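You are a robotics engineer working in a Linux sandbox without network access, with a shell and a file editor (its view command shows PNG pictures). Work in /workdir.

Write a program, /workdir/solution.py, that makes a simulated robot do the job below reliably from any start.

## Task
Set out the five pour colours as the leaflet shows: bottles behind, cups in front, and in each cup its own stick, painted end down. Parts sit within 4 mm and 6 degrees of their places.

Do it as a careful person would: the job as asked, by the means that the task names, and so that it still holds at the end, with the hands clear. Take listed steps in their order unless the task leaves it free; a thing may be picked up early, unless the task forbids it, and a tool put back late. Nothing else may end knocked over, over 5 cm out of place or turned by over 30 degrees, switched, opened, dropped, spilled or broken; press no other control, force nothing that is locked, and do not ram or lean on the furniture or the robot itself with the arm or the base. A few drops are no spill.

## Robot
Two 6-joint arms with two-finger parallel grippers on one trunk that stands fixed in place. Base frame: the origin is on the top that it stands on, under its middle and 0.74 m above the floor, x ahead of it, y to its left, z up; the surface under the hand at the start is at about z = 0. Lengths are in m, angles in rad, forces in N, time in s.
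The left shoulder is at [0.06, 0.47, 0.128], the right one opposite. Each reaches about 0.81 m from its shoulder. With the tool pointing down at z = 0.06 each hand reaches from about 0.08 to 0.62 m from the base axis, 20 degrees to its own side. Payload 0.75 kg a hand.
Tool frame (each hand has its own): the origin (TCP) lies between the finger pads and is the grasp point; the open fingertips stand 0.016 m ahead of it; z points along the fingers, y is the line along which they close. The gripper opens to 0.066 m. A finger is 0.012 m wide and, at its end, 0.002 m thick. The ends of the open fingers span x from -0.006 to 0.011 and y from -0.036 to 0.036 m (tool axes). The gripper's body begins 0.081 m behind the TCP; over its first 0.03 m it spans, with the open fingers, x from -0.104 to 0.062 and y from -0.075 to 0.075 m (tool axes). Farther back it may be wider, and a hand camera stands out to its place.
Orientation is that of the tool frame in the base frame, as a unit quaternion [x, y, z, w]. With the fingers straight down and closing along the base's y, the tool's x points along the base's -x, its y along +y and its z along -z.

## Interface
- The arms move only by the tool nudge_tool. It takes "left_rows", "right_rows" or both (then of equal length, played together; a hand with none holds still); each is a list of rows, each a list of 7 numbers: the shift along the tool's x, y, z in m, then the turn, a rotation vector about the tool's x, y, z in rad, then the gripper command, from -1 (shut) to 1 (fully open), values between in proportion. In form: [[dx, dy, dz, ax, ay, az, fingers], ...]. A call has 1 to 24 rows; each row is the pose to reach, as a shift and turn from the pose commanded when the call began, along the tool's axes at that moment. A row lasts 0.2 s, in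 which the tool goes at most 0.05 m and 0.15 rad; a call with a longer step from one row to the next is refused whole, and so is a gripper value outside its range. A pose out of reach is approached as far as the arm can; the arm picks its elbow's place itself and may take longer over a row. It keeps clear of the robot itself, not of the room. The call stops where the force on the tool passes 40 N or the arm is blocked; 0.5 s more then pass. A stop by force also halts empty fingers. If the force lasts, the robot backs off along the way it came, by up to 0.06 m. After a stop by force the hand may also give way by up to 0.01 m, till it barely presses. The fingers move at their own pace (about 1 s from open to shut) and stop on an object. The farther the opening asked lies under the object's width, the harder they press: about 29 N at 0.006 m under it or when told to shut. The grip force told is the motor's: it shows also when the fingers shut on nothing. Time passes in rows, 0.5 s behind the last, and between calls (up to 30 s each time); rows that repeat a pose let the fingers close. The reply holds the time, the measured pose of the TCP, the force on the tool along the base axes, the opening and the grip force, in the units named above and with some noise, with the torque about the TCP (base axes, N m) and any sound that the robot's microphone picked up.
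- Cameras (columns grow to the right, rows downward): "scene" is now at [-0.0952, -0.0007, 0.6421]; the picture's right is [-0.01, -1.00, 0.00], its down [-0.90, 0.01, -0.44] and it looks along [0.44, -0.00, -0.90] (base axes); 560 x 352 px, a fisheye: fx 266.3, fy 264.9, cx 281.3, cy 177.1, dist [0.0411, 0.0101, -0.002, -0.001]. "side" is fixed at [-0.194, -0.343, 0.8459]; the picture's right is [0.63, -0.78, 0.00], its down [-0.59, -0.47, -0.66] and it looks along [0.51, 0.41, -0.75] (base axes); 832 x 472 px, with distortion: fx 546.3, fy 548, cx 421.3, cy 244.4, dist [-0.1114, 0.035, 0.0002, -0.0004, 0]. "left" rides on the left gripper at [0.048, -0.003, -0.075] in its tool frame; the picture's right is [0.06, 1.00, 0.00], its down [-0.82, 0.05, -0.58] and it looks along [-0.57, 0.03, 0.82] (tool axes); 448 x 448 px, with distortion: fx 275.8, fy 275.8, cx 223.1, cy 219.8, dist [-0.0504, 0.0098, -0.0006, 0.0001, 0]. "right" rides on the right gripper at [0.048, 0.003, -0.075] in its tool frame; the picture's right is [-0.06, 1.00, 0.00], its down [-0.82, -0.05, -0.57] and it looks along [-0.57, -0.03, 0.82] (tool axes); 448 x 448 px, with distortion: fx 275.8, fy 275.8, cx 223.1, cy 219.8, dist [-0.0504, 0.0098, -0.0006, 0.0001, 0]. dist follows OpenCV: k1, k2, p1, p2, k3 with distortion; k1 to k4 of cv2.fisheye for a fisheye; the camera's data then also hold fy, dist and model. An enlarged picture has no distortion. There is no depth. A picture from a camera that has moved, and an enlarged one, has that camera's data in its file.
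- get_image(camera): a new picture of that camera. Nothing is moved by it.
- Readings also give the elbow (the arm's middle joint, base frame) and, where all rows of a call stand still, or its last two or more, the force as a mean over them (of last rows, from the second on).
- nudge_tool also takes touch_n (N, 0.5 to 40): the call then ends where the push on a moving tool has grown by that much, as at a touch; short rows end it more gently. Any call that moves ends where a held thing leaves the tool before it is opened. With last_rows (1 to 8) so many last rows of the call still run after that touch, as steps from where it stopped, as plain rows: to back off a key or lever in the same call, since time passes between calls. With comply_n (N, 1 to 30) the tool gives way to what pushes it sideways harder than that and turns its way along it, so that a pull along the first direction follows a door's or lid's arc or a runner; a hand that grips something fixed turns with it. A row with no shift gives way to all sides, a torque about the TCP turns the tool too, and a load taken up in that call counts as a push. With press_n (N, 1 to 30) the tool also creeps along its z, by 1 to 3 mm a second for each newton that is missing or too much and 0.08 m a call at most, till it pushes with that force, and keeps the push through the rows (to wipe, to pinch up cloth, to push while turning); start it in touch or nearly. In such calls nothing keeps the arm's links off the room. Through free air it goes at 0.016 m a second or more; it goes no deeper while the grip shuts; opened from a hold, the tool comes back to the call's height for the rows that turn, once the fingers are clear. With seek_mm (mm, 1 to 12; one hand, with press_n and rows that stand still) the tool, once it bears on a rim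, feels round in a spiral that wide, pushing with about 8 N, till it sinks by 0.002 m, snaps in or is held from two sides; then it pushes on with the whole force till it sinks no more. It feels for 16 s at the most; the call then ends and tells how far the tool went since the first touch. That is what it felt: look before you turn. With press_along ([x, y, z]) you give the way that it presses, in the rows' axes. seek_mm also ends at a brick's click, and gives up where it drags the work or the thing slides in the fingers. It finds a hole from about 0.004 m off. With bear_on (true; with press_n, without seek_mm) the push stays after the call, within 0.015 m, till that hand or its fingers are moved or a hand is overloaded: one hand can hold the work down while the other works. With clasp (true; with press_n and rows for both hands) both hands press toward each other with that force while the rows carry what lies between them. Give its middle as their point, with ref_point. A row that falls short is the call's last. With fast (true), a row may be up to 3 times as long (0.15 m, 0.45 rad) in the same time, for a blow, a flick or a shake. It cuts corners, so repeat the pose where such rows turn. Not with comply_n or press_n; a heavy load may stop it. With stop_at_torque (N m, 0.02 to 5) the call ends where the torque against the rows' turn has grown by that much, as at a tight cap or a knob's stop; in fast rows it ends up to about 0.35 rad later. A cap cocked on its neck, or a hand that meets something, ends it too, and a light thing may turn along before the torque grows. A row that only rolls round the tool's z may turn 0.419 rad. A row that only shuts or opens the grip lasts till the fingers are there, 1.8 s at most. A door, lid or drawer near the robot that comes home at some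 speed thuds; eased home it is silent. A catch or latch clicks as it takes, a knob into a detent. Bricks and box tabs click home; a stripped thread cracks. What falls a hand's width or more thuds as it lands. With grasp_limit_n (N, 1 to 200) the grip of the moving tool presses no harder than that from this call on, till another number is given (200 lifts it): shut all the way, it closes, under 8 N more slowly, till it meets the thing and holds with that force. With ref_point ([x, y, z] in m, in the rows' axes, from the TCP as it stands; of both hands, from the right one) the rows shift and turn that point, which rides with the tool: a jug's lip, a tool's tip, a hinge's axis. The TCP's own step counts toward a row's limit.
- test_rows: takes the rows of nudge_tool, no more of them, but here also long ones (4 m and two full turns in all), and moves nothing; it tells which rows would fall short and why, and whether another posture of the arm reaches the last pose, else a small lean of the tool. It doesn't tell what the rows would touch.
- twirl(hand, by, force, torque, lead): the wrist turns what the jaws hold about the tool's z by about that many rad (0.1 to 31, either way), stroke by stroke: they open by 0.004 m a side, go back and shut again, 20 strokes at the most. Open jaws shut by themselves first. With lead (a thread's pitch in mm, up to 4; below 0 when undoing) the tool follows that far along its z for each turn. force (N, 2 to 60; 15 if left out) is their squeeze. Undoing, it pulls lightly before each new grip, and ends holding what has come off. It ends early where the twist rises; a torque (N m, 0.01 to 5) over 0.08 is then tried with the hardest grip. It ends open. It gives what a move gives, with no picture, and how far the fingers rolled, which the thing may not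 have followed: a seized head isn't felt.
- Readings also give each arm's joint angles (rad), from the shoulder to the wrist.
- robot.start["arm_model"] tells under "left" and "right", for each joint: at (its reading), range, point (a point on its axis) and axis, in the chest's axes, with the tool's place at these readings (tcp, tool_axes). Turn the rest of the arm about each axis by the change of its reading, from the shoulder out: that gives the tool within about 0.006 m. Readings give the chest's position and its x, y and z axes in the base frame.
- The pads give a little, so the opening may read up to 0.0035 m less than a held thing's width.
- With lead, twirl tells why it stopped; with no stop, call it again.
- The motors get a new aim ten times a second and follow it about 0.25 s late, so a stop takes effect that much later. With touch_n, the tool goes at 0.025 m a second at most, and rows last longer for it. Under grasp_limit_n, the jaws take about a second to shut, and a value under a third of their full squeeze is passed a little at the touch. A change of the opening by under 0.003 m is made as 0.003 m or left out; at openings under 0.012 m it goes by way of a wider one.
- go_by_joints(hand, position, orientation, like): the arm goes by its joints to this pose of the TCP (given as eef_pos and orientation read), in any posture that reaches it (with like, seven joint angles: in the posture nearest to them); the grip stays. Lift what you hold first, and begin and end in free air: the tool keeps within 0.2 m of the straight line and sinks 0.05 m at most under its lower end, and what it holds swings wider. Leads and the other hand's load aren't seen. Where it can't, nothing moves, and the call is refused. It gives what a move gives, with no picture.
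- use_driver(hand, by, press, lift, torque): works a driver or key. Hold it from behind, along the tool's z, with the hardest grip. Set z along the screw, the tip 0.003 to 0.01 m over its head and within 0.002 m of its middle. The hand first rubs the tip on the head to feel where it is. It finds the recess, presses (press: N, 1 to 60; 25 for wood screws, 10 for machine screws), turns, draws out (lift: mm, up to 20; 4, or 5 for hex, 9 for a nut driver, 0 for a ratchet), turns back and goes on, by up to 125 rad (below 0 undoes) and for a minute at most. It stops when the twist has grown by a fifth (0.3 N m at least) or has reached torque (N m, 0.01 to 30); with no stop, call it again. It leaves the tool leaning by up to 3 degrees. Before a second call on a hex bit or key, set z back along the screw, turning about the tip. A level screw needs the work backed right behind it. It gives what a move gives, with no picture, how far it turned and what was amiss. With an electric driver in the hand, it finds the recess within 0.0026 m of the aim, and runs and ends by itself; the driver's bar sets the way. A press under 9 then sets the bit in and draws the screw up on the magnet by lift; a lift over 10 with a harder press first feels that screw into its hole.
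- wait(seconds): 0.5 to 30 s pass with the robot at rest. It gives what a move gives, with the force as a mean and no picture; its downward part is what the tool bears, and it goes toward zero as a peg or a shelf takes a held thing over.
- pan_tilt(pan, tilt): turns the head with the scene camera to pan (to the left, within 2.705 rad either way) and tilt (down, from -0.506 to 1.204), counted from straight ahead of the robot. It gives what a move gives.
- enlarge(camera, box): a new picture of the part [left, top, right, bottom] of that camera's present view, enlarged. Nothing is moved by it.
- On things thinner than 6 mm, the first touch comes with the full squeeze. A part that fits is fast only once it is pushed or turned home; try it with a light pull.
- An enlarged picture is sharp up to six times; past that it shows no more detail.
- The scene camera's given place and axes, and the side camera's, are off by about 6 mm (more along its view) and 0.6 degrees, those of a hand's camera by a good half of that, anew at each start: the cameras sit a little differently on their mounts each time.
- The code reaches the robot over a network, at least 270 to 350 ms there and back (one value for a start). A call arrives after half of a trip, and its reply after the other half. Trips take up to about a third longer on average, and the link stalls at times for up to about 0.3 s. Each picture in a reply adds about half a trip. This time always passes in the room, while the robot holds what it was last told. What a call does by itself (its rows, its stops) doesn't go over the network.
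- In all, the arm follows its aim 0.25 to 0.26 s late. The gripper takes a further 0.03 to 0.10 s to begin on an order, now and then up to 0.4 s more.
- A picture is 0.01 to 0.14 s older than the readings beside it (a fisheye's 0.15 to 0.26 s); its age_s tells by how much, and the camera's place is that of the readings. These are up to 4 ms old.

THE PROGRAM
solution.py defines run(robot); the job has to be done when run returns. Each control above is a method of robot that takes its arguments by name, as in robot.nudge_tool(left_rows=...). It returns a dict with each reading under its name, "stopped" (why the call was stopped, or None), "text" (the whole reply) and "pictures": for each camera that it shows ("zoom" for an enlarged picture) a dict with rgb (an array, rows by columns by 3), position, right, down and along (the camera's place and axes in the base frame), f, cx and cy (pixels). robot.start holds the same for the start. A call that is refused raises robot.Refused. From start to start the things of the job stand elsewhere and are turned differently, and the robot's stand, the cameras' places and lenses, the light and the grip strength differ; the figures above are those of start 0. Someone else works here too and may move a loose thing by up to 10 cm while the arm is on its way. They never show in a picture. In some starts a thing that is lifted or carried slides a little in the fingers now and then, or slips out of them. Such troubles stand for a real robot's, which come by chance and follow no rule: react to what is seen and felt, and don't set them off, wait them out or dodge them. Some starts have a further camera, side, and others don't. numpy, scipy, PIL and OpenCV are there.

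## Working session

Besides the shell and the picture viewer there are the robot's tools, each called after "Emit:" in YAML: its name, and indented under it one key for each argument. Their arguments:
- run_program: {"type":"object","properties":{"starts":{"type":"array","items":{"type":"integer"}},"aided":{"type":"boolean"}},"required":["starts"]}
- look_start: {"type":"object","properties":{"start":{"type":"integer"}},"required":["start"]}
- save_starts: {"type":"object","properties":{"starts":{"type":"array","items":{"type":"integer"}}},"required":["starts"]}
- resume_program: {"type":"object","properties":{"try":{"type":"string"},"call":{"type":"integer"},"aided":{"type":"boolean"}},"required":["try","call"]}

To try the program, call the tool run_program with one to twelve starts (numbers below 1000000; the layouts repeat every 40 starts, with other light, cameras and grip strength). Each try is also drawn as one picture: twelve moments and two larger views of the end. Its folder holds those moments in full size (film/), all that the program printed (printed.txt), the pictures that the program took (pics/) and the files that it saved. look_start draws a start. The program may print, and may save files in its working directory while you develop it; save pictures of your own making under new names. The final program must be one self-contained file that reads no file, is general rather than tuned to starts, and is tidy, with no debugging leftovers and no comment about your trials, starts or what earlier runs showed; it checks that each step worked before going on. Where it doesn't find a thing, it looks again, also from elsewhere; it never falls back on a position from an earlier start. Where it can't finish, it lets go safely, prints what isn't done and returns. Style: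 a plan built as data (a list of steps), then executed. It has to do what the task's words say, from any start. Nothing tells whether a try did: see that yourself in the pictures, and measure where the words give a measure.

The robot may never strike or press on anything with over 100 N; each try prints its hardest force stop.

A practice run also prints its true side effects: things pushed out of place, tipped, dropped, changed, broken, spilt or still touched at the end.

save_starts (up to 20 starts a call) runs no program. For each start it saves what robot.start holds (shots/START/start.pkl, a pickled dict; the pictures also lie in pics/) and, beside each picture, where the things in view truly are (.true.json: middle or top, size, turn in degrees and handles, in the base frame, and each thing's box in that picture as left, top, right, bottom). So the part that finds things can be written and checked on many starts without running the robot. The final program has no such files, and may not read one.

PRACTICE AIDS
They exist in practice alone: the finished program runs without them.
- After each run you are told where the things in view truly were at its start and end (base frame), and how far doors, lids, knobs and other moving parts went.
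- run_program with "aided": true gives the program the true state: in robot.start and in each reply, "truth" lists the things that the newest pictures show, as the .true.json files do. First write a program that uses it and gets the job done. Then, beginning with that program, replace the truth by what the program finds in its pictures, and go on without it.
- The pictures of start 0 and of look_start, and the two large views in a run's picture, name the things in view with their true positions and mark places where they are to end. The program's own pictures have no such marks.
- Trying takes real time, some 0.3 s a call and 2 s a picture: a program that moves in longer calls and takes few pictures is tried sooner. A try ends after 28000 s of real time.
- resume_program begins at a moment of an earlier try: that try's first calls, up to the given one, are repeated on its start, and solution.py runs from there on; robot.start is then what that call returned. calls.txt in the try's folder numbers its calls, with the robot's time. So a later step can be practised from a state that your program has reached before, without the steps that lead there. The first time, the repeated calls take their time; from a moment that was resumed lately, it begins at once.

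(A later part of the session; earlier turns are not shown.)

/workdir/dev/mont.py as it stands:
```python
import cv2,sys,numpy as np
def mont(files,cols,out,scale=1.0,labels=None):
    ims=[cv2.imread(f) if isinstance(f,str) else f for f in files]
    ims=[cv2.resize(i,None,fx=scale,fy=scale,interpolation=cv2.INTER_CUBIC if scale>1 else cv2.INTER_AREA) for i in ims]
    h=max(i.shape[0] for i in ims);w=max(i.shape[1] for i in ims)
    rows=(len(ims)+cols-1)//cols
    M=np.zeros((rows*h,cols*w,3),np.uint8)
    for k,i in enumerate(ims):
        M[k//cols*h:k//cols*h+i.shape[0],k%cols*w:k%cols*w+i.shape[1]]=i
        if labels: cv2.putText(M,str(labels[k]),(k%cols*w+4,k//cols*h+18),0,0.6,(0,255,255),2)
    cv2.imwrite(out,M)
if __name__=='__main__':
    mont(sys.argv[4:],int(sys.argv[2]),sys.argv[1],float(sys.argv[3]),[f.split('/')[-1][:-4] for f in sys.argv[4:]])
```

Emit:
run_program:
  starts: [0]

```text
start 0: the program ran to its end; ended at 6 s after 10 calls; force stops 0; side effects: none; picture: runs/003_start0/film.png
truly, at the start (base frame, m): sealed copper bottle middle [0.284, -0.233, 0.052], turned -112.0 degrees; copper class cup middle [0.501, 0.435, 0.035], turned -107.0 degrees; copper tipped stick middle [0.455, -0.083, 0.063], turned -90.0 degrees; sealed teal bottle middle [0.524, -0.19, 0.052], turned 28.0 degrees; teal class cup middle [0.432, 0.546, 0.035], turned -37.0 degrees; teal tipped stick middle [0.455, 0.037, 0.063], turned -90.0 degrees; sealed violet bottle middle [0.384, -0.104, 0.052], turned -51.0 degrees; violet class cup middle [0.41, 0.367, 0.035], turned 60.0 degrees; violet tipped stick middle [0.455, -0.123, 0.063], turned -90.0 degrees; sealed berry bottle middle [0.174, -0.129, 0.052], turned -60.0 degrees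; berry class cup middle [0.157, 0.315, 0.035], turned 13.0 degrees; berry tipped stick middle [0.455, 0.002, 0.063], turned -90.0 degrees; sealed gold bottle middle [0.433, -0.174, 0.052], turned 82.0 degrees; gold class cup middle [0.233, 0.575, 0.035], turned 170.0 degrees; gold tipped stick middle [0.455, -0.043, 0.063], turned -90.0 degrees; kitchen roll middle [0.72, 0.7, 0.115], turned -70.0 degrees
truly, at the end (base frame, m): sealed copper bottle middle [0.284, -0.233, 0.052], turned -112.0 degrees; copper class cup middle [0.501, 0.435, 0.035], turned -107.0 degrees; copper tipped stick middle [0.455, -0.083, 0.063], turned -90.0 degrees; sealed teal bottle middle [0.524, -0.19, 0.052], turned 28.0 degrees; teal class cup middle [0.432, 0.546, 0.035], turned -37.0 degrees; teal tipped stick middle [0.455, 0.037, 0.063], turned -90.0 degrees; sealed violet bottle middle [0.384, -0.104, 0.052], turned -51.0 degrees; violet class cup middle [0.41, 0.367, 0.035], turned 60.0 degrees; violet tipped stick middle [0.455, -0.123, 0.063], turned -90.0 degrees; sealed berry bottle middle [0.174, -0.129, 0.052], turned -60.0 degrees; berry class cup middle [0.157, 0.315, 0.035], turned 13.0 degrees; berry tipped stick middle [0.455, 0.002, 0.063], turned -90.0 degrees; sealed gold bottle middle [0.433, -0.174, 0.052], turned 82.0 degrees; gold class cup middle [0.233, 0.575, 0.035], turned 170.0 degrees; gold tipped stick middle [0.455, -0.043, 0.063], turned -90.0 degrees; kitchen roll middle [0.72, 0.7, 0.115], turned -70.0 degrees
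01]
right_grip_width: 0.066
right_grip_force: 0.0
right_joint angles: [0.565, 0.03, 0.0, 1.546, -0.002, 1.578, 0.56]
right_elbow: [0.118, -0.433, 0.4258]
chest position: [-0.0001, -0.0001, 0.1281]
chest axes: [[1.0, 0.0, 0.0], [0.0, 1.0, 0.0], [0.0, 0.0, 1.0]]
head pan, tilt: [0.15, 0.6]
dict_keys([])
taken
dict_keys(['scene'])
2.91 times; it has an f, cx and cy of its own
{'position': array([-0.0678,  0.014 ,  0.6835]), 'right': array([ 0.1504, -0.9886,  0.    ]), 'down': array([-0.5583, -0.0849, -0.8253]), 'along': array([ 0.8159,  0.1241, -0.5647]), 'f': 774.4, 'cx': 264.1, 'cy': 225.1, 'age_s': 0.226, 'rgb': (560, 560, 3)}
{'position': array([-0.0678,  0.014 ,  0.6835]), 'right': array([ 0.1504, -0.9886,  0.    ]), 'down': array([-0.5583, -0.0849, -0.8253]), 'along': array([ 0.8159,  0.1241, -0.5647]), 'f': 2089.0, 'cx': 562.2, 'cy': 304.6, 'age_s': 0.223, 'rgb': (560, 560, 3)}
{'position': array([-0.0678,  0.014 ,  0.6835]), 'right': array([ 0.1504, -0.9886,  0.    ]), 'down': array([-0.5583, -0.0849, -0.8253]), 'along': array([ 0.8159,  0.1241, -0.5647]), 'f': 2089.0, 'cx': 565.6, 'cy': -19.7, 'age_s': 0.202, 'rgb': (560, 560, 3)}
{'position': array([-0.0678,  0.014 ,  0.6835]), 'right': array([ 0.1504, -0.9886,  0.    ]), 'down': array([-0.5583, -0.0849, -0.8253]), 'along': array([ 0.8159,  0.1241, -0.5647]), 'f': 2089.0, 'cx': 242.3, 'cy': 304.2, 'age_s': 0.215, 'rgb': (560, 560, 3)}
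{'position': array([-0.0678,  0.014 ,  0.6835]), 'right': array([ 0.1504, -0.9886,  0.    ]), 'down': array([-0.5583, -0.0849, -0.8253]), 'along': array([ 0.8159,  0.1241, -0.5647]), 'f': 2089.0, 'cx': 242.3, 'cy': -16.3, 'age_s': 0.224, 'rgb': (560, 560, 3)}
{'position': array([-0.0678,  0.014 ,  0.6835]), 'right': array([ 0.1504, -0.9886,  0.    ]), 'down': array([-0.5583, -0.0849, -0.8253]), 'along': array([ 0.8159,  0.1241, -0.5647]), 'f': 2089.0, 'cx': -79.1, 'cy': 305.1, 'age_s': 0.224, 'rgb': (560, 560, 3)}
{'position': array([-0.0678,  0.014 ,  0.6835]), 'right': array([ 0.1504, -0.9886,  0.    ]), 'down': array([-0.5583, -0.0849, -0.8253]), 'along': array([ 0.8159,  0.1241, -0.5647]), 'f': 2089.0, 'cx': -83.0, 'cy': -21.6, 'age_s': 0.21, 'rgb': (560, 560, 3)}
1.91 times; it has an f, cx and cy of its own
{'position': array([-0.194 , -0.343 ,  0.8459]), 'right': array([ 0.628 , -0.7782,  0.    ]), 'down': array([-0.5851, -0.4721, -0.6594]), 'along': array([ 0.5131,  0.414 , -0.7518]), 'f': 1042.6, 'cx': 200.1, 'cy': 443.3, 'age_s': 0.071, 'rgb': (474, 832, 3)}
```

```bash
cd /workdir; ls runs/003_start0 runs/003_start0/pics; cat runs/003_start0/calls.txt; python3 dev/mont.py dev/m.png 3 1.0 $(ls runs/003_start0/pics/*zoom*.png | sed -n 2,7p)
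```

```text
runs/003_start0:
calls.txt
film
film.png
pics
printed.txt
solution.py

runs/003_start0/pics:
000_left.json
000_left.png
000_right.json
000_right.png
000_scene.json
000_scene.png
000_side.json
000_side.png
002_scene.json
002_scene.png
003_zoom.json
003_zoom.png
004_zoom.json
004_zoom.png
005_zoom.json
005_zoom.png
006_zoom.json
006_zoom.png
007_zoom.json
007_zoom.png
008_zoom.json
008_zoom.png
009_zoom.json
009_zoom.png
010_zoom.json
010_zoom.png
1 1.6 s pan_tilt
2 1.9 s get_image
3 2.5 s enlarge
4 3.0 s enlarge
5 3.5 s enlarge
6 3.9 s enlarge
7 4.5 s enlarge
8 5.0 s enlarge
9 5.5 s enlarge
10 6.0 s enlarge
```

View /workdir/dev/m.png

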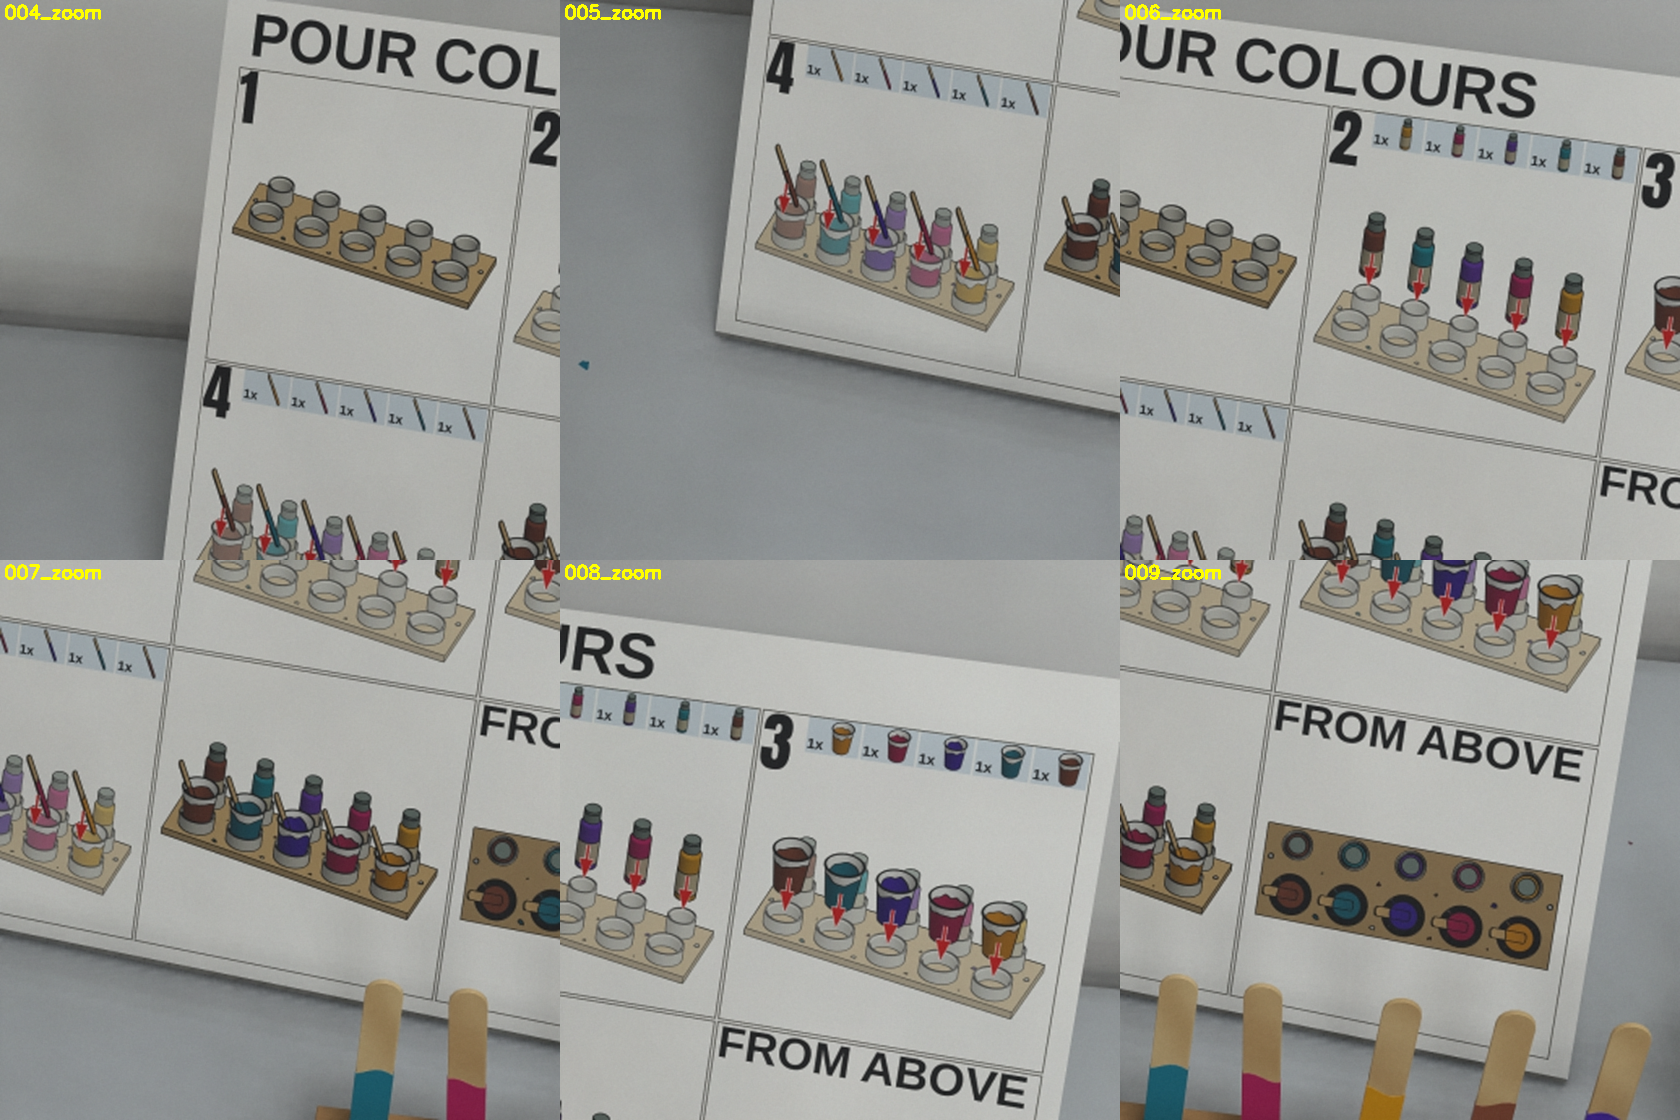

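View /workdir/runs/003_start0/film.png

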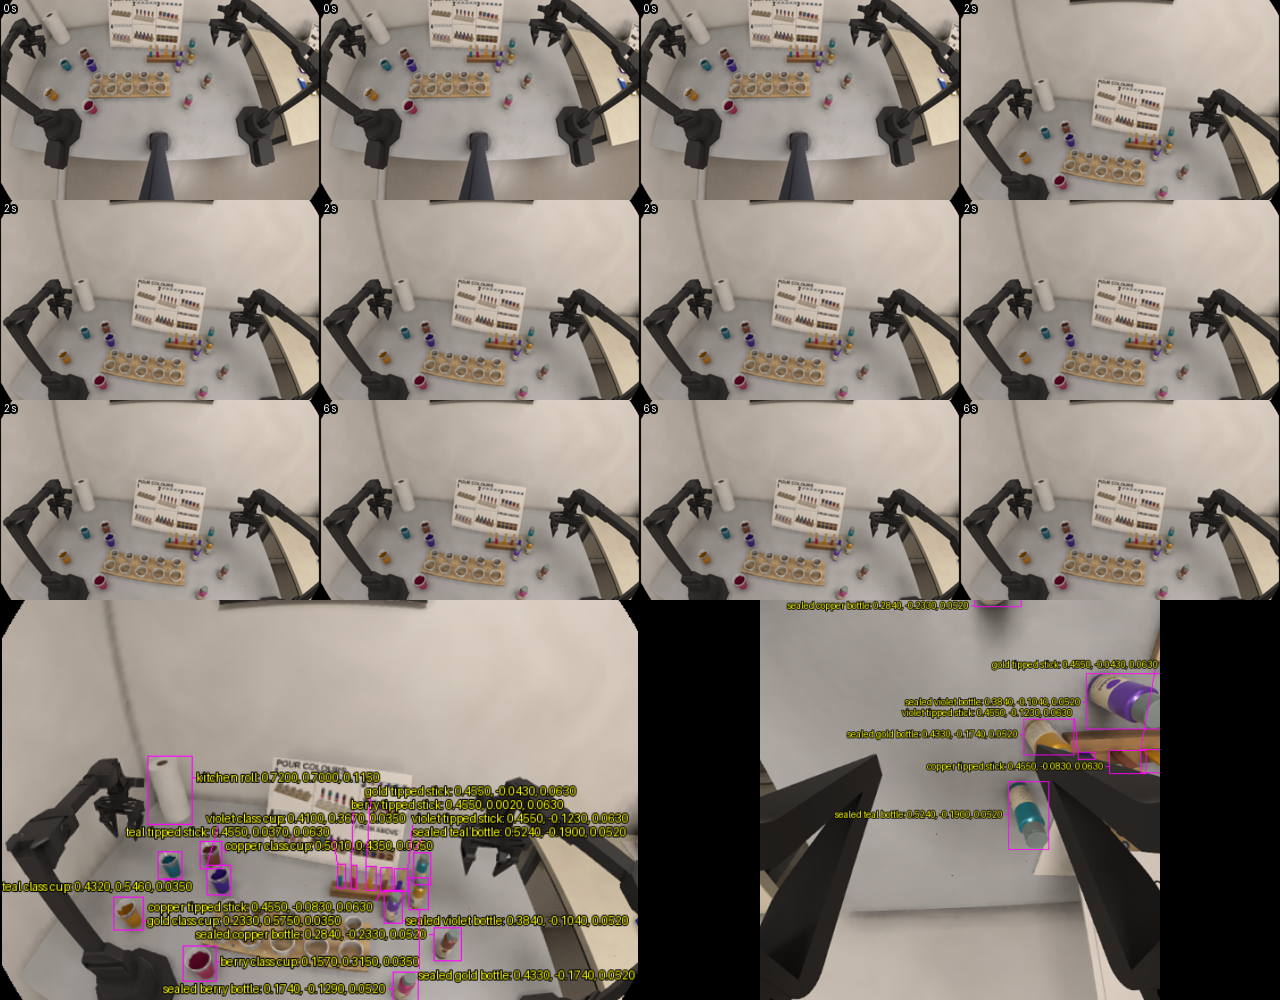

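```bash
cd /workdir; cat > solution.py <<'E'
import numpy as np, cv2, os, sys, time, pickle
from scipy.spatial.transform import Rotation as Ro
def proj(p,P):
    d=np.array(P)-p['position']; c=np.array([d@p['right'],d@p['down'],d@p['along']])
    if p.get('model')=='fisheye':
        th=np.arctan2(np.hypot(c[0],c[1]),c[2]); k=p['dist']; s=th*(1+k[0]*th**2+k[1]*th**4)/np.hypot(c[0],c[1])
        return p['cx']+p['f']*s*c[0],p['cy']+p['f']*s*c[1]
    return p['cx']+p['f']*c[0]/c[2],p['cy']+p['f']*c[1]/c[2]
def run(robot):
    print(os.getcwd(), os.path.exists('/workdir/dev'), os.cpu_count(), [a for a in dir(robot) if not a.startswith('_')])
    r=robot.pan_tilt(pan=0.3,tilt=0.95)
    r=robot.get_image(camera='scene'); p=r['pictures']['scene']
    print(r.keys()); print(r.get('truth'))
    def z(cam,p,P,h,v=None):
        u,w=proj(p,P); v=v or h
        t=time.time()
        r=robot.enlarge(camera=cam,box=[int(u-h),int(w-v),int(u+h),int(w+v)])
        q=r['pictures']['zoom']; print(r['text'],q['rgb'].shape,q['f'],time.time()-t)
    z('scene',p,[0.29,0.14,0.02],85)
    z('scene',p,[0.29,0.24,0.02],40)
    z('scene',p,[0.29,0.02,0.02],40)
    z('scene',p,[0.455,-0.04,0.06],45)
    z('scene',p,[0.41,0.40,0.04],40)
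    z('scene',p,[0.174,-0.129,0.05],30)
    z('scene',p,[0.62,0.0,0.06],22)
    s=robot.start['pictures']['side']
    z('side',s,[0.29,0.14,0.02],130,80)
    z('side',s,[0.174,-0.129,0.05],60,40)
    z('side',s,[0.157,0.315,0.035],60,40)
    z('side',s,[0.455,-0.04,0.06],70,45)
    t=time.time()
    r=robot.nudge_tool(right_rows=[[0,0,-0.02,0,0,0,1],[0,0,-0.04,0,0,0,1]])
    print(r['text'],r['pictures'].keys(),time.time()-t)
    print({k:v for k,v in r.items() if k not in('text','pictures','truth')})
    r=robot.test_rows(right_rows=[[0,0.5,0,0,0,0,1]]); print(r)
    r=robot.test_rows(right_rows=[[0,0.2,0,0,0,0,1]]); print(r)
    z('right',None or robot.get_image(camera='right')['pictures']['right'],[0.37,-0.27,0.25],100)
E
```

```text
(no output)
```

Emit:
run_program:
  starts: [0]

```text
start 0: the program ran to its end; ended at 11 s after 18 calls; force stops 0; side effects: none; picture: runs/004_start0/film.png
truly, at the start (base frame, m): sealed copper bottle middle [0.284, -0.233, 0.052], turned -112.0 degrees; copper class cup middle [0.501, 0.435, 0.035], turned -107.0 degrees; copper tipped stick middle [0.455, -0.083, 0.063], turned -90.0 degrees; sealed teal bottle middle [0.524, -0.19, 0.052], turned 28.0 degrees; teal class cup middle [0.432, 0.546, 0.035], turned -37.0 degrees; teal tipped stick middle [0.455, 0.037, 0.063], turned -90.0 degrees; sealed violet bottle middle [0.384, -0.104, 0.052], turned -51.0 degrees; violet class cup middle [0.41, 0.367, 0.035], turned 60.0 degrees; violet tipped stick middle [0.455, -0.123, 0.063], turned -90.0 degrees; sealed berry bottle middle [0.174, -0.129, 0.052], turned -60.0 degrees; berry class cup middle [0.157, 0.315, 0.035], turned 13.0 degrees; berry tipped stick middle [0.455, 0.002, 0.063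], turned -90.0 degrees; sealed gold bottle middle [0.433, -0.174, 0.052], turned 82.0 degrees; gold class cup middle [0.233, 0.575, 0.035], turned 170.0 degrees; gold tipped stick middle [0.455, -0.043, 0.063], turned -90.0 degrees; kitchen roll middle [0.72, 0.7, 0.115], turned -70.0 degrees
truly, at the end (base frame, m): sealed copper bottle middle [0.284, -0.233, 0.052], turned -112.0 degrees; copper class cup middle [0.501, 0.435, 0.035], turned -107.0 degrees; copper tipped stick middle [0.455, -0.083, 0.063], turned -90.0 degrees; sealed teal bottle middle [0.524, -0.19, 0.052], turned 28.0 degrees; teal class cup middle [0.432, 0.546, 0.035], turned -37.0 degrees; teal tipped stick middle [0.455, 0.037, 0.063], turned -90.0 degrees; sealed violet bottle middle [0.384, -0.104, 0.052], turned -51.0 degrees; violet class cup middle [0.41, 0.367, 0.035], turned 60.0 degrees; violet tipped stick middle [0.455, -0.123, 0.063], turned -90.0 degrees; sealed berry bottle middle [0.174, -0.129, 0.052], turned -60.0 degrees; berry class cup middle [0.157, 0.315, 0.035], turned 13.0 degrees; berry tipped stick middle [0.455, 0.002, 0.063], turned -90.0 degrees; sealed gold bottle middle [0.433, -0.174, 0.052], turned 82.0 degrees; gold class cup middle [0.233, 0.575, 0.035], turned 170.0 degrees; gold tipped stick middle [0.455, -0.043, 0.063], turned -90.0 degrees; kitchen roll middle [0.72, 0.7, 0.115], turned -70.0 degrees
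n f, cx and cy of its own (474, 832, 3) 3191.2 0.7943763732910156
5.22 times; it has an f, cx and cy of its own (474, 832, 3) 2854.4 1.000201940536499
clock: 9.0
left_eef_pos: [0.3883, 0.6233, 0.1886]
left_orientation: [-0.002, 1.0, -0.005, -0.012]
left_ft_force: [1.4, 0.6, 0.6]
left_wrist_torque: [-0.01, 0.05, 0.03]
left_grip_width: 0.066
left_grip_force: 0.1
left_joint angles: [-0.436, 0.037, 0.0, 1.66, -0.002, 1.473, -0.433]
left_elbow: [0.1238, 0.5002, 0.426]
right_eef_pos: [0.3685, -0.2753, 0.2637]
right_orientation: [-0.002, 1.0, -0.003, -0.003]
right_ft_force: [-5.4, -3.1, -4.6]
right_wrist_torque: [0.13, -0.13, 0.02]
right_grip_width: 0.066
right_grip_force: 0.2
right_joint angles: [0.565, 0.031, 0.0, 1.414, -0.002, 1.705, 0.56]
right_elbow: [0.118, -0.433, 0.4258]
right joints allow a turn about the tool's z of: [2.443, -3.491]
chest position: [-0.0001, -0.0001, 0.1281]
chest axes: [[1.0, 0.0, 0.0], [0.0, 1.0, 0.0], [0.0, 0.0, 1.0]]
head pan, tilt: [0.298, 0.949] dict_keys([]) 0.7808713912963867
{'stopped': None, 'clock': 9.0, 'left_eef_pos': [0.3883, 0.6233, 0.1886], 'left_orientation': [-0.002, 1.0, -0.005, -0.012], 'left_ft_force': [1.4, 0.6, 0.6], 'left_wrist_torque': [-0.01, 0.05, 0.03], 'left_grip_width': 0.066, 'left_grip_force': 0.1, 'left_joint angles': [-0.436, 0.037, 0.0, 1.66, -0.002, 1.473, -0.433], 'left_elbow': [0.1238, 0.5002, 0.426], 'right_eef_pos': [0.3685, -0.2753, 0.2637], 'right_orientation': [-0.002, 1.0, -0.003, -0.003], 'right_ft_force': [-5.4, -3.1, -4.6], 'right_wrist_torque': [0.13, -0.13, 0.02], 'right_grip_width': 0.066, 'right_grip_force': 0.2, 'right_joint angles': [0.565, 0.031, 0.0, 1.414, -0.002, 1.705, 0.56], 'right_elbow': [0.118, -0.433, 0.4258], "right joints allow a turn about the tool's z of": [2.443, -3.491], 'chest position':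 [-0.0001, -0.0001, 0.1281], 'chest axes': [[1.0, 0.0, 0.0], [0.0, 1.0, 0.0], [0.0, 0.0, 1.0]], 'head pan, tilt': [0.298, 0.949]}
{'stopped': None, 'text': 'right hand would fall short: row 1 (row 1: joint 5 at its end (1 is at the shoulder); short by 0.302 m and 0.0 rad; no clear posture reaches the last pose from here)', 'right hand would fall short': 'row 1 (row 1: joint 5 at its end (1 is at the shoulder); short by 0.302 m and 0.0 rad; no clear posture reaches the last pose from here)', 'pictures': {}}
{'stopped': None, 'text': 'every row is in reach', 'every row is in reach': '', 'pictures': {}}
2.20 times; it has an f, cx and cy of its own (448, 448, 3) 607.6 0.5356814861297607
```

```bash
cd /workdir; head -c 1500 runs/004_start0/printed.txt; ls runs/004_start0/pics/*zoom.png; python3 dev/mont.py dev/m.png 3 1.0 $(ls runs/004_start0/pics/*zoom*.png | sed -n 2,7p);  python3 dev/mont.py dev/m2.png 2 1.0 $(ls runs/004_start0/pics/*zoom*.png | sed -n 8,11p)
```

```text
/workdir/runs/004_start0 True 2 ['Refused', 'start']
dict_keys(['stopped', 'text', 'taken', 'pictures'])
None
3.06 times; it has an f, cx and cy of its own (560, 560, 3) 813.8 0.8286936283111572
6.75 times; it has an f, cx and cy of its own (560, 560, 3) 1798.2 0.750709056854248
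6.66 times; it has an f, cx and cy of its own (560, 560, 3) 1774.3 0.7669174671173096
5.63 times; it has an f, cx and cy of its own (560, 560, 3) 1499.6 0.7483217716217041
6.34 times; it has an f, cx and cy of its own (560, 560, 3) 1689.4 0.7821204662322998
7.68 times; it has an f, cx and cy of its own (560, 560, 3) 2046.4 0.7807233333587646
7.84 times; it has an f, cx and cy of its own (560, 560, 3) 2089.0 0.7325844764709473
2.93 times; it has an f, cx and cy of its own (474, 832, 3) 1601.8 0.734250545501709
5.78 times; it has an f, cx and cy of its own (474, 832, 3) 3159.8 0.6988236904144287
5.84 times; it has an f, cx and cy of its own (474, 832, 3) 3191.2 0.7943763732910156
5.22 times; it has an f, cx and cy of its own (474, 832, 3) 2854.4 1.000201940536499
clock: 9.0
left_eef_pos: [0.3883, 0.6233, 0.1886]
left_orientation: [-0.002, 1.0, -0.005, -0.012]
left_ft_force: [1.4, 0.6, 0.6]
left_wrist_torque: [-0.01, 0.05, 0.03]
left_grip_width: 0.066
left_grip_force: 0.1
left_joint angles: [-0.436, 0.037, 0.0, 1.66, -0.002, 1.473, -0.433]
left_elbow: [0.1238, 0.5002, 0.426]
right_eef_pos: [0.3685, -0.2753, 0.2637]
right_orientation: [-0.002, 1.0, -0.003, -0.003]
right_ft_force: [-5.4, -3.1, -4.6]
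right_runs/004_start0/pics/003_zoom.png
runs/004_start0/pics/004_zoom.png
runs/004_start0/pics/005_zoom.png
runs/004_start0/pics/006_zoom.png
runs/004_start0/pics/007_zoom.png
runs/004_start0/pics/008_zoom.png
runs/004_start0/pics/009_zoom.png
runs/004_start0/pics/010_zoom.png
runs/004_start0/pics/011_zoom.png
runs/004_start0/pics/012_zoom.png
runs/004_start0/pics/014_zoom.png
runs/004_start0/pics/019_zoom.png
```

View /workdir/dev/m.png

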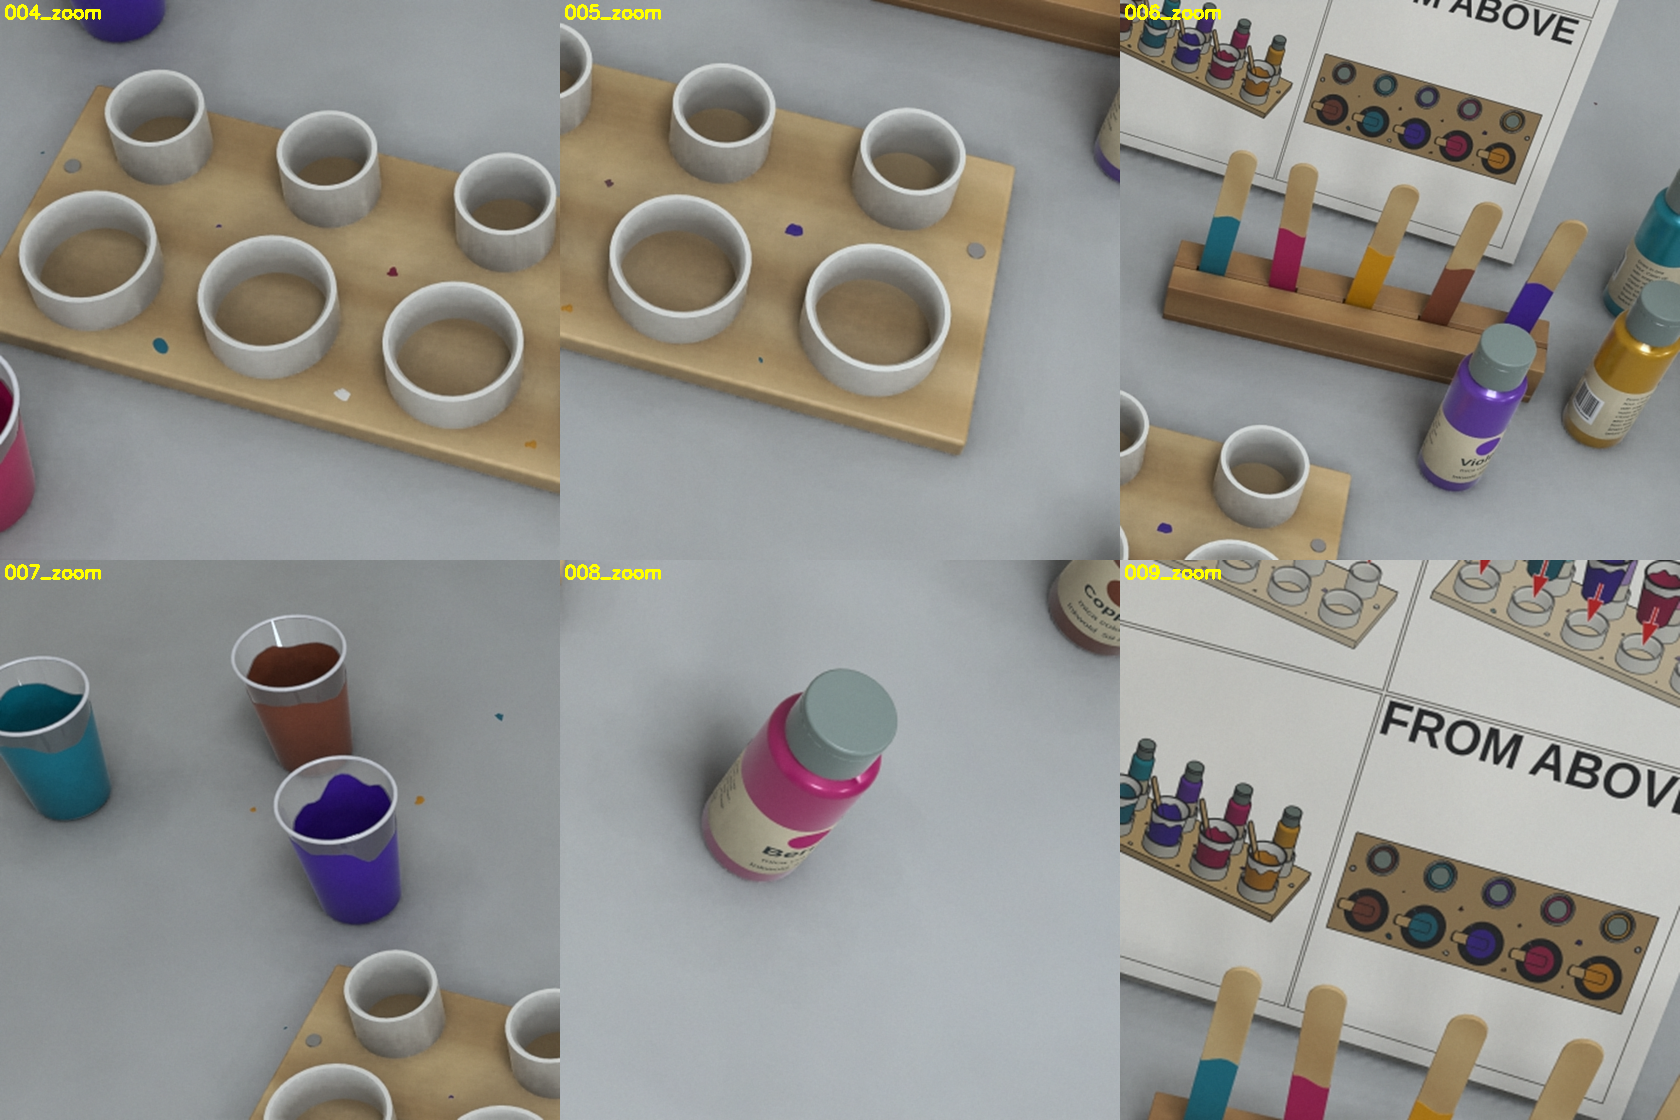

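View /workdir/dev/m2.png

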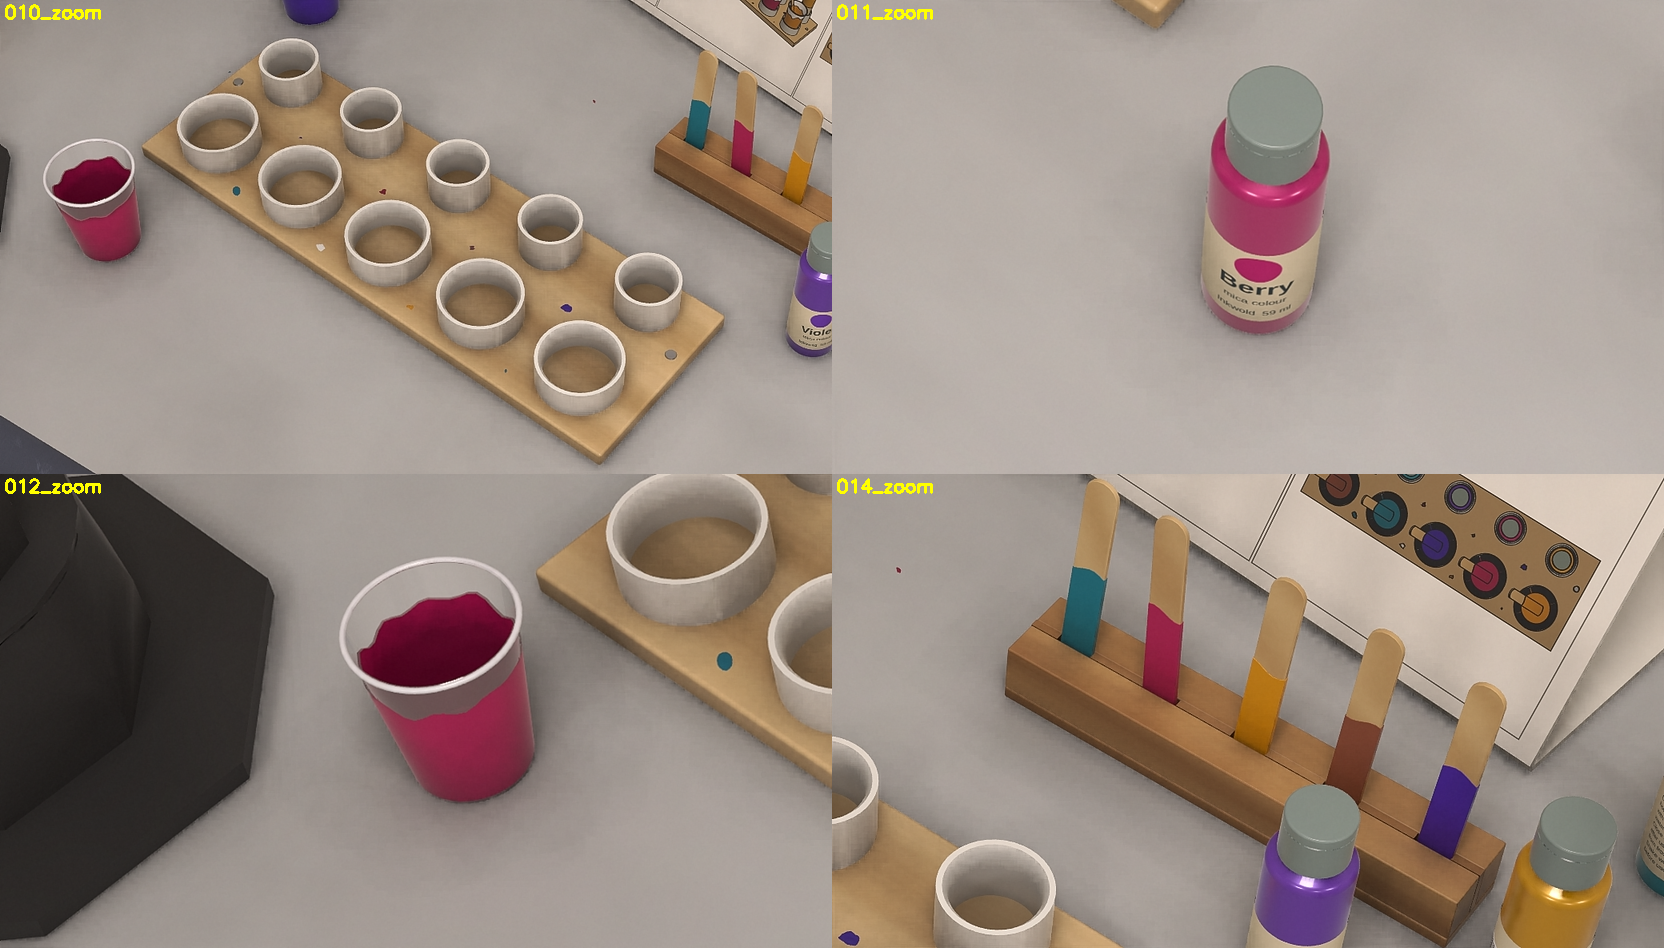

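```bash
cd /workdir; cat > dev/base0.py <<'E'
import numpy as np, cv2, pickle, time
from scipy.spatial.transform import Rotation as Ro
def pose(p,R):
    T=np.eye(4); T[:3,:3]=R; T[:3,3]=p; return T
def rv(v): return Ro.from_rotvec(v).as_matrix()
DOWN=np.diag([-1.,1,-1])
def down(yaw=0,tilt=(0,0)): return rv([tilt[0],tilt[1],0])@rv([0,0,yaw])@DOWN
class Arm:
    def __init__(s,robot,side,log):
        s.r=robot; s.side=side; s.last=robot.start; s.cmd=s.read(); s.g=1; s.log=log
    def read(s):
        return pose(s.last[s.side+'_eef_pos'],Ro.from_quat(s.last[s.side+'_orientation']).as_matrix())
    def rec(s,kind,**k):
        s.log.append(dict(kind=kind,side=s.side,cmd=s.cmd.copy(),read=s.read(),q=np.array(s.last[s.side+'_joint angles']),F=np.array(s.last[s.side+'_ft_force']),Tq=np.array(s.last[s.side+'_wrist_torque']),w=s.last[s.side+'_grip_width'],gf=s.last[s.side+'_grip_force'],stopped=s.last['stopped'],clock=s.last['clock'],**k))
    def joints(s,T):
        s.last=s.r.go_by_joints(hand=s.side,position=list(T[:3,3]),orientation=list(Ro.from_matrix(T[:3,:3]).as_quat()))
        s.cmd=T.copy(); s.rec('joints')
    def move(s,T,g=None,step=0.04,hold=0,**k):
        if g is not None: s.g=g
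        while True:
            D=np.linalg.inv(s.cmd)@T; w=Ro.from_matrix(D[:3,:3]).as_rotvec()
            n=max(1,int(np.ceil(max(np.linalg.norm(D[:3,3])/step,np.linalg.norm(w)/0.14))))
            m=min(n,24-hold)
            rows=[list(D[:3,3]*i/n)+list(w*i/n)+[s.g] for i in range(1,m+1)]
            rows+= [rows[-1]]*hold
            s.last=s.r.nudge_tool(**{s.side+'_rows':[[float(x) for x in r] for r in rows]},**k)
            s.cmd=s.cmd@pose(D[:3,3]*m/n,rv(w*m/n)); s.rec('move')
            if s.last['stopped']: print('STOP',s.last['stopped']); return False
            if m==n: return True
    def pic(s,tag=''):
        p=s.r.get_image(camera=s.side)['pictures'][s.side]; s.rec('pic',pic=p,tag=tag); return p
def proj(p,P):
    d=np.array(P)-p['position']; c=np.array([d@p['right'],d@p['down'],d@p['along']])
    if p.get('model')=='fisheye':
        th=np.arctan2(np.hypot(c[0],c[1]),c[2]); k=p['dist']; s=th*(1+k[0]*th**2+k[1]*th**4)/np.hypot(c[0],c[1])
        return p['cx']+p['f']*s*c[0],p['cy']+p['f']*s*c[1]
    return p['cx']+p['f']*c[0]/c[2],p['cy']+p['f']*c[1]/c[2]
E
cat > solution.py <<'E'
import sys; sys.path.insert(0,'/workdir/dev')
from base0 import *
def run(robot):
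    log=[]; rng=np.random.default_rng(1)
    A={s:Arm(robot,s,log) for s in('left','right')}
    park={'left':pose([0.25,0.52,0.28],down(0)),'right':pose([0.25,-0.52,0.28],down(0))}
    for s,a in A.items():
        a.pic('start'); a.joints(park[s])
    robot.pan_tilt(pan=0.25,tilt=0.95)
    p=robot.get_image(camera='scene')['pictures']['scene']; log.append(dict(kind='head',pic=p))
    for P,h in (([0.29,0.09,0.02],95),([0.29,0.19,0.02],50),([0.29,-0.01,0.02],50),([0.35,0.45,0.03],80),([0.33,-0.22,0.05],85),([0.64,0.15,0.13],75),([0.455,-0.09,0.06],55)):
        u,v=proj(p,P); log.append(dict(kind='zoom',pic=robot.enlarge(camera='scene',box=[int(max(u-h,0)),int(max(v-h,0)),int(min(u+h,559)),int(min(v+h,351))])['pictures']['zoom']))
    for s,a in A.items():
        sg=1 if s=='left' else -1
        sh=np.array([0.06,0.47*sg,0.128]); n=0
        while n<26:
            tgt=np.array([0.29,rng.uniform(-0.04,0.24),0.03]); 
            p=np.array([rng.uniform(0.12,0.44),rng.uniform(-0.06,0.42) if sg>0 else rng.uniform(-0.25,0.1),rng.uniform(0.17,0.27)])
            d=tgt-p; yaw=np.arctan2(d[1],d[0])+rng.normal()*0.3
            R=down(yaw,rng.normal(size=2)*0.2*(n%2))
            T=pose(p,R); wr=p-0.2*R[:,2]
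            rad=np.arctan2(*(wr-sh)[[1,0]])
            if np.linalg.norm(wr-sh)>0.59 or np.linalg.norm((wr-sh)[:2])<0.2 or abs((yaw-rad+np.pi)%(2*np.pi)-np.pi)>2.0 or np.hypot(*d[:2])>0.2 or abs(yaw)>2.2: continue
            if np.hypot(*p[:2])<0.22: continue
            mid=a.cmd.copy(); 
            cur=np.arctan2(-a.cmd[1,0],-a.cmd[0,0])
            if abs(cur-yaw)>2.5: a.move(pose((a.cmd[:3,3]+p)/2,down((cur+yaw)/2)))
            a.move(T,g=1 if n%3 else -1,hold=2); a.pic('view'); n+=1
        T0=pose([0.24,0.14 if sg>0 else -0.02,0.17],down(0))
        a.move(T0,g=1,hold=2); a.pic('small')
        for ax in range(3):
            for d in (2,4,6,8,6,4,2,0):
                T=T0.copy(); T[ax,3]+=d*0.0015; a.move(T,hold=1); a.pic('small')
        a.move(park[s])
    pickle.dump(log,open('log.pkl','wb'))
E
```

```text
(no output)
```

Emit:
run_program:
  starts: [0,3]

```text
start 0: the program ran to its end; ended at 276 s after 220 calls; force stops 0; side effects: none; picture: runs/005_start0/film.png
truly, at the start (base frame, m): sealed copper bottle middle [0.284, -0.233, 0.052], turned -112.0 degrees; copper class cup middle [0.501, 0.435, 0.035], turned -107.0 degrees; copper tipped stick middle [0.455, -0.083, 0.063], turned -90.0 degrees; sealed teal bottle middle [0.524, -0.19, 0.052], turned 28.0 degrees; teal class cup middle [0.432, 0.546, 0.035], turned -37.0 degrees; teal tipped stick middle [0.455, 0.037, 0.063], turned -90.0 degrees; sealed violet bottle middle [0.384, -0.104, 0.052], turned -51.0 degrees; violet class cup middle [0.41, 0.367, 0.035], turned 60.0 degrees; violet tipped stick middle [0.455, -0.123, 0.063], turned -90.0 degrees; sealed berry bottle middle [0.174, -0.129, 0.052], turned -60.0 degrees; berry class cup middle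 [0.157, 0.315, 0.035], turned 13.0 degrees; berry tipped stick middle [0.455, 0.002, 0.063], turned -90.0 degrees; sealed gold bottle middle [0.433, -0.174, 0.052], turned 82.0 degrees; gold class cup middle [0.233, 0.575, 0.035], turned 170.0 degrees; gold tipped stick middle [0.455, -0.043, 0.063], turned -90.0 degrees; kitchen roll middle [0.72, 0.7, 0.115], turned -70.0 degrees
truly, at the end (base frame, m): sealed copper bottle middle [0.284, -0.233, 0.052], turned -112.0 degrees; copper class cup middle [0.501, 0.435, 0.035], turned -107.0 degrees; copper tipped stick middle [0.455, -0.083, 0.063], turned -90.0 degrees; sealed teal bottle middle [0.524, -0.19, 0.052], turned 28.0 degrees; teal class cup middle [0.432, 0.546, 0.035], turned -37.0 degrees; teal tipped stick middle [0.455, 0.037, 0.063], turned -90.0 degrees; sealed violet bottle middle [0.384, -0.104, 0.052], turned -51.0 degrees; violet class cup middle [0.41, 0.367, 0.035], turned 60.0 degrees; violet tipped stick middle [0.455, -0.123, 0.063], turned -90.0 degrees; sealed berry bottle middle [0.174, -0.129, 0.052], turned -60.0 degrees; berry class cup middle [0.157, 0.315, 0.035], turned 13.0 degrees; berry tipped stick middle [0.455, 0.002, 0.063], turned -90.0 degrees; sealed gold bottle middle [0.433, -0.174, 0.052], turned 82.0 degrees; gold class cup middle [0.233, 0.575, 0.035], turned 170.0 degrees; gold tipped stick middle [0.455, -0.043, 0.063], turned -90.0 degrees

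start 3: the program ran to its end; ended at 281 s after 220 calls; force stops 0; side effects: none; picture: runs/005_start3/film.png
truly, at the start (base frame, m): sealed copper bottle middle [0.239, -0.146, 0.052], turned -92.0 degrees; copper class cup middle [0.428, 0.434, 0.035], turned -82.0 degrees; copper tipped stick middle [0.455, -0.083, 0.063], turned -90.0 degrees; sealed teal bottle middle [0.472, -0.24, 0.052], turned 113.0 degrees; teal class cup middle [0.393, 0.611, 0.035], turned -128.0 degrees; teal tipped stick middle [0.455, 0.037, 0.063], turned -90.0 degrees; sealed violet bottle middle [0.387, -0.145, 0.052], turned -104.0 degrees; violet class cup middle [0.446, 0.202, 0.035], turned 85.0 degrees; violet tipped stick middle [0.455, -0.123, 0.063], turned -90.0 degrees; sealed berry bottle middle [0.325, -0.132, 0.052], turned -42.0 degrees; berry class cup middle [0.284, 0.453, 0.035], turned 141.0 degrees; berry tipped stick middle [0.455, 0.002, 0.063], turned -90.0 degrees; sealed gold bottle middle [0.301, -0.235, 0.052], turned 1.0 degrees; gold class cup middle [0.201, 0.585, 0.035], turned -19.0 degrees; gold tipped stick middle [0.455, -0.043, 0.063], turned -90.0 degrees; kitchen roll middle [0.72, 0.7, 0.115], turned -70.0 degrees
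truly, at the end (base frame, m): sealed copper bottle middle [0.239, -0.146, 0.052], turned -92.0 degrees; copper class cup middle [0.428, 0.434, 0.035], turned -82.0 degrees; copper tipped stick middle [0.455, -0.083, 0.063], turned -90.0 degrees; sealed teal bottle middle [0.472, -0.24, 0.052], turned 113.0 degrees; teal class cup middle [0.393, 0.611, 0.035], turned -128.0 degrees; teal tipped stick middle [0.455, 0.037, 0.063], turned -90.0 degrees; sealed violet bottle middle [0.387, -0.145, 0.052], turned -104.0 degrees; violet class cup middle [0.446, 0.202, 0.035], turned 85.0 degrees; violet tipped stick middle [0.455, -0.123, 0.063], turned -90.0 degrees; sealed berry bottle middle [0.325, -0.132, 0.052], turned -42.0 degrees; berry class cup middle [0.284, 0.453, 0.035], turned 141.0 degrees; berry tipped stick middle [0.455, 0.002, 0.063], turned -90.0 degrees; sealed gold bottle middle [0.301, -0.235, 0.052], turned 1.0 degrees; gold class cup middle [0.201, 0.585, 0.035], turned -19.0 degrees; gold tipped stick middle [0.455, -0.043, 0.063], turned -90.0 degrees
```

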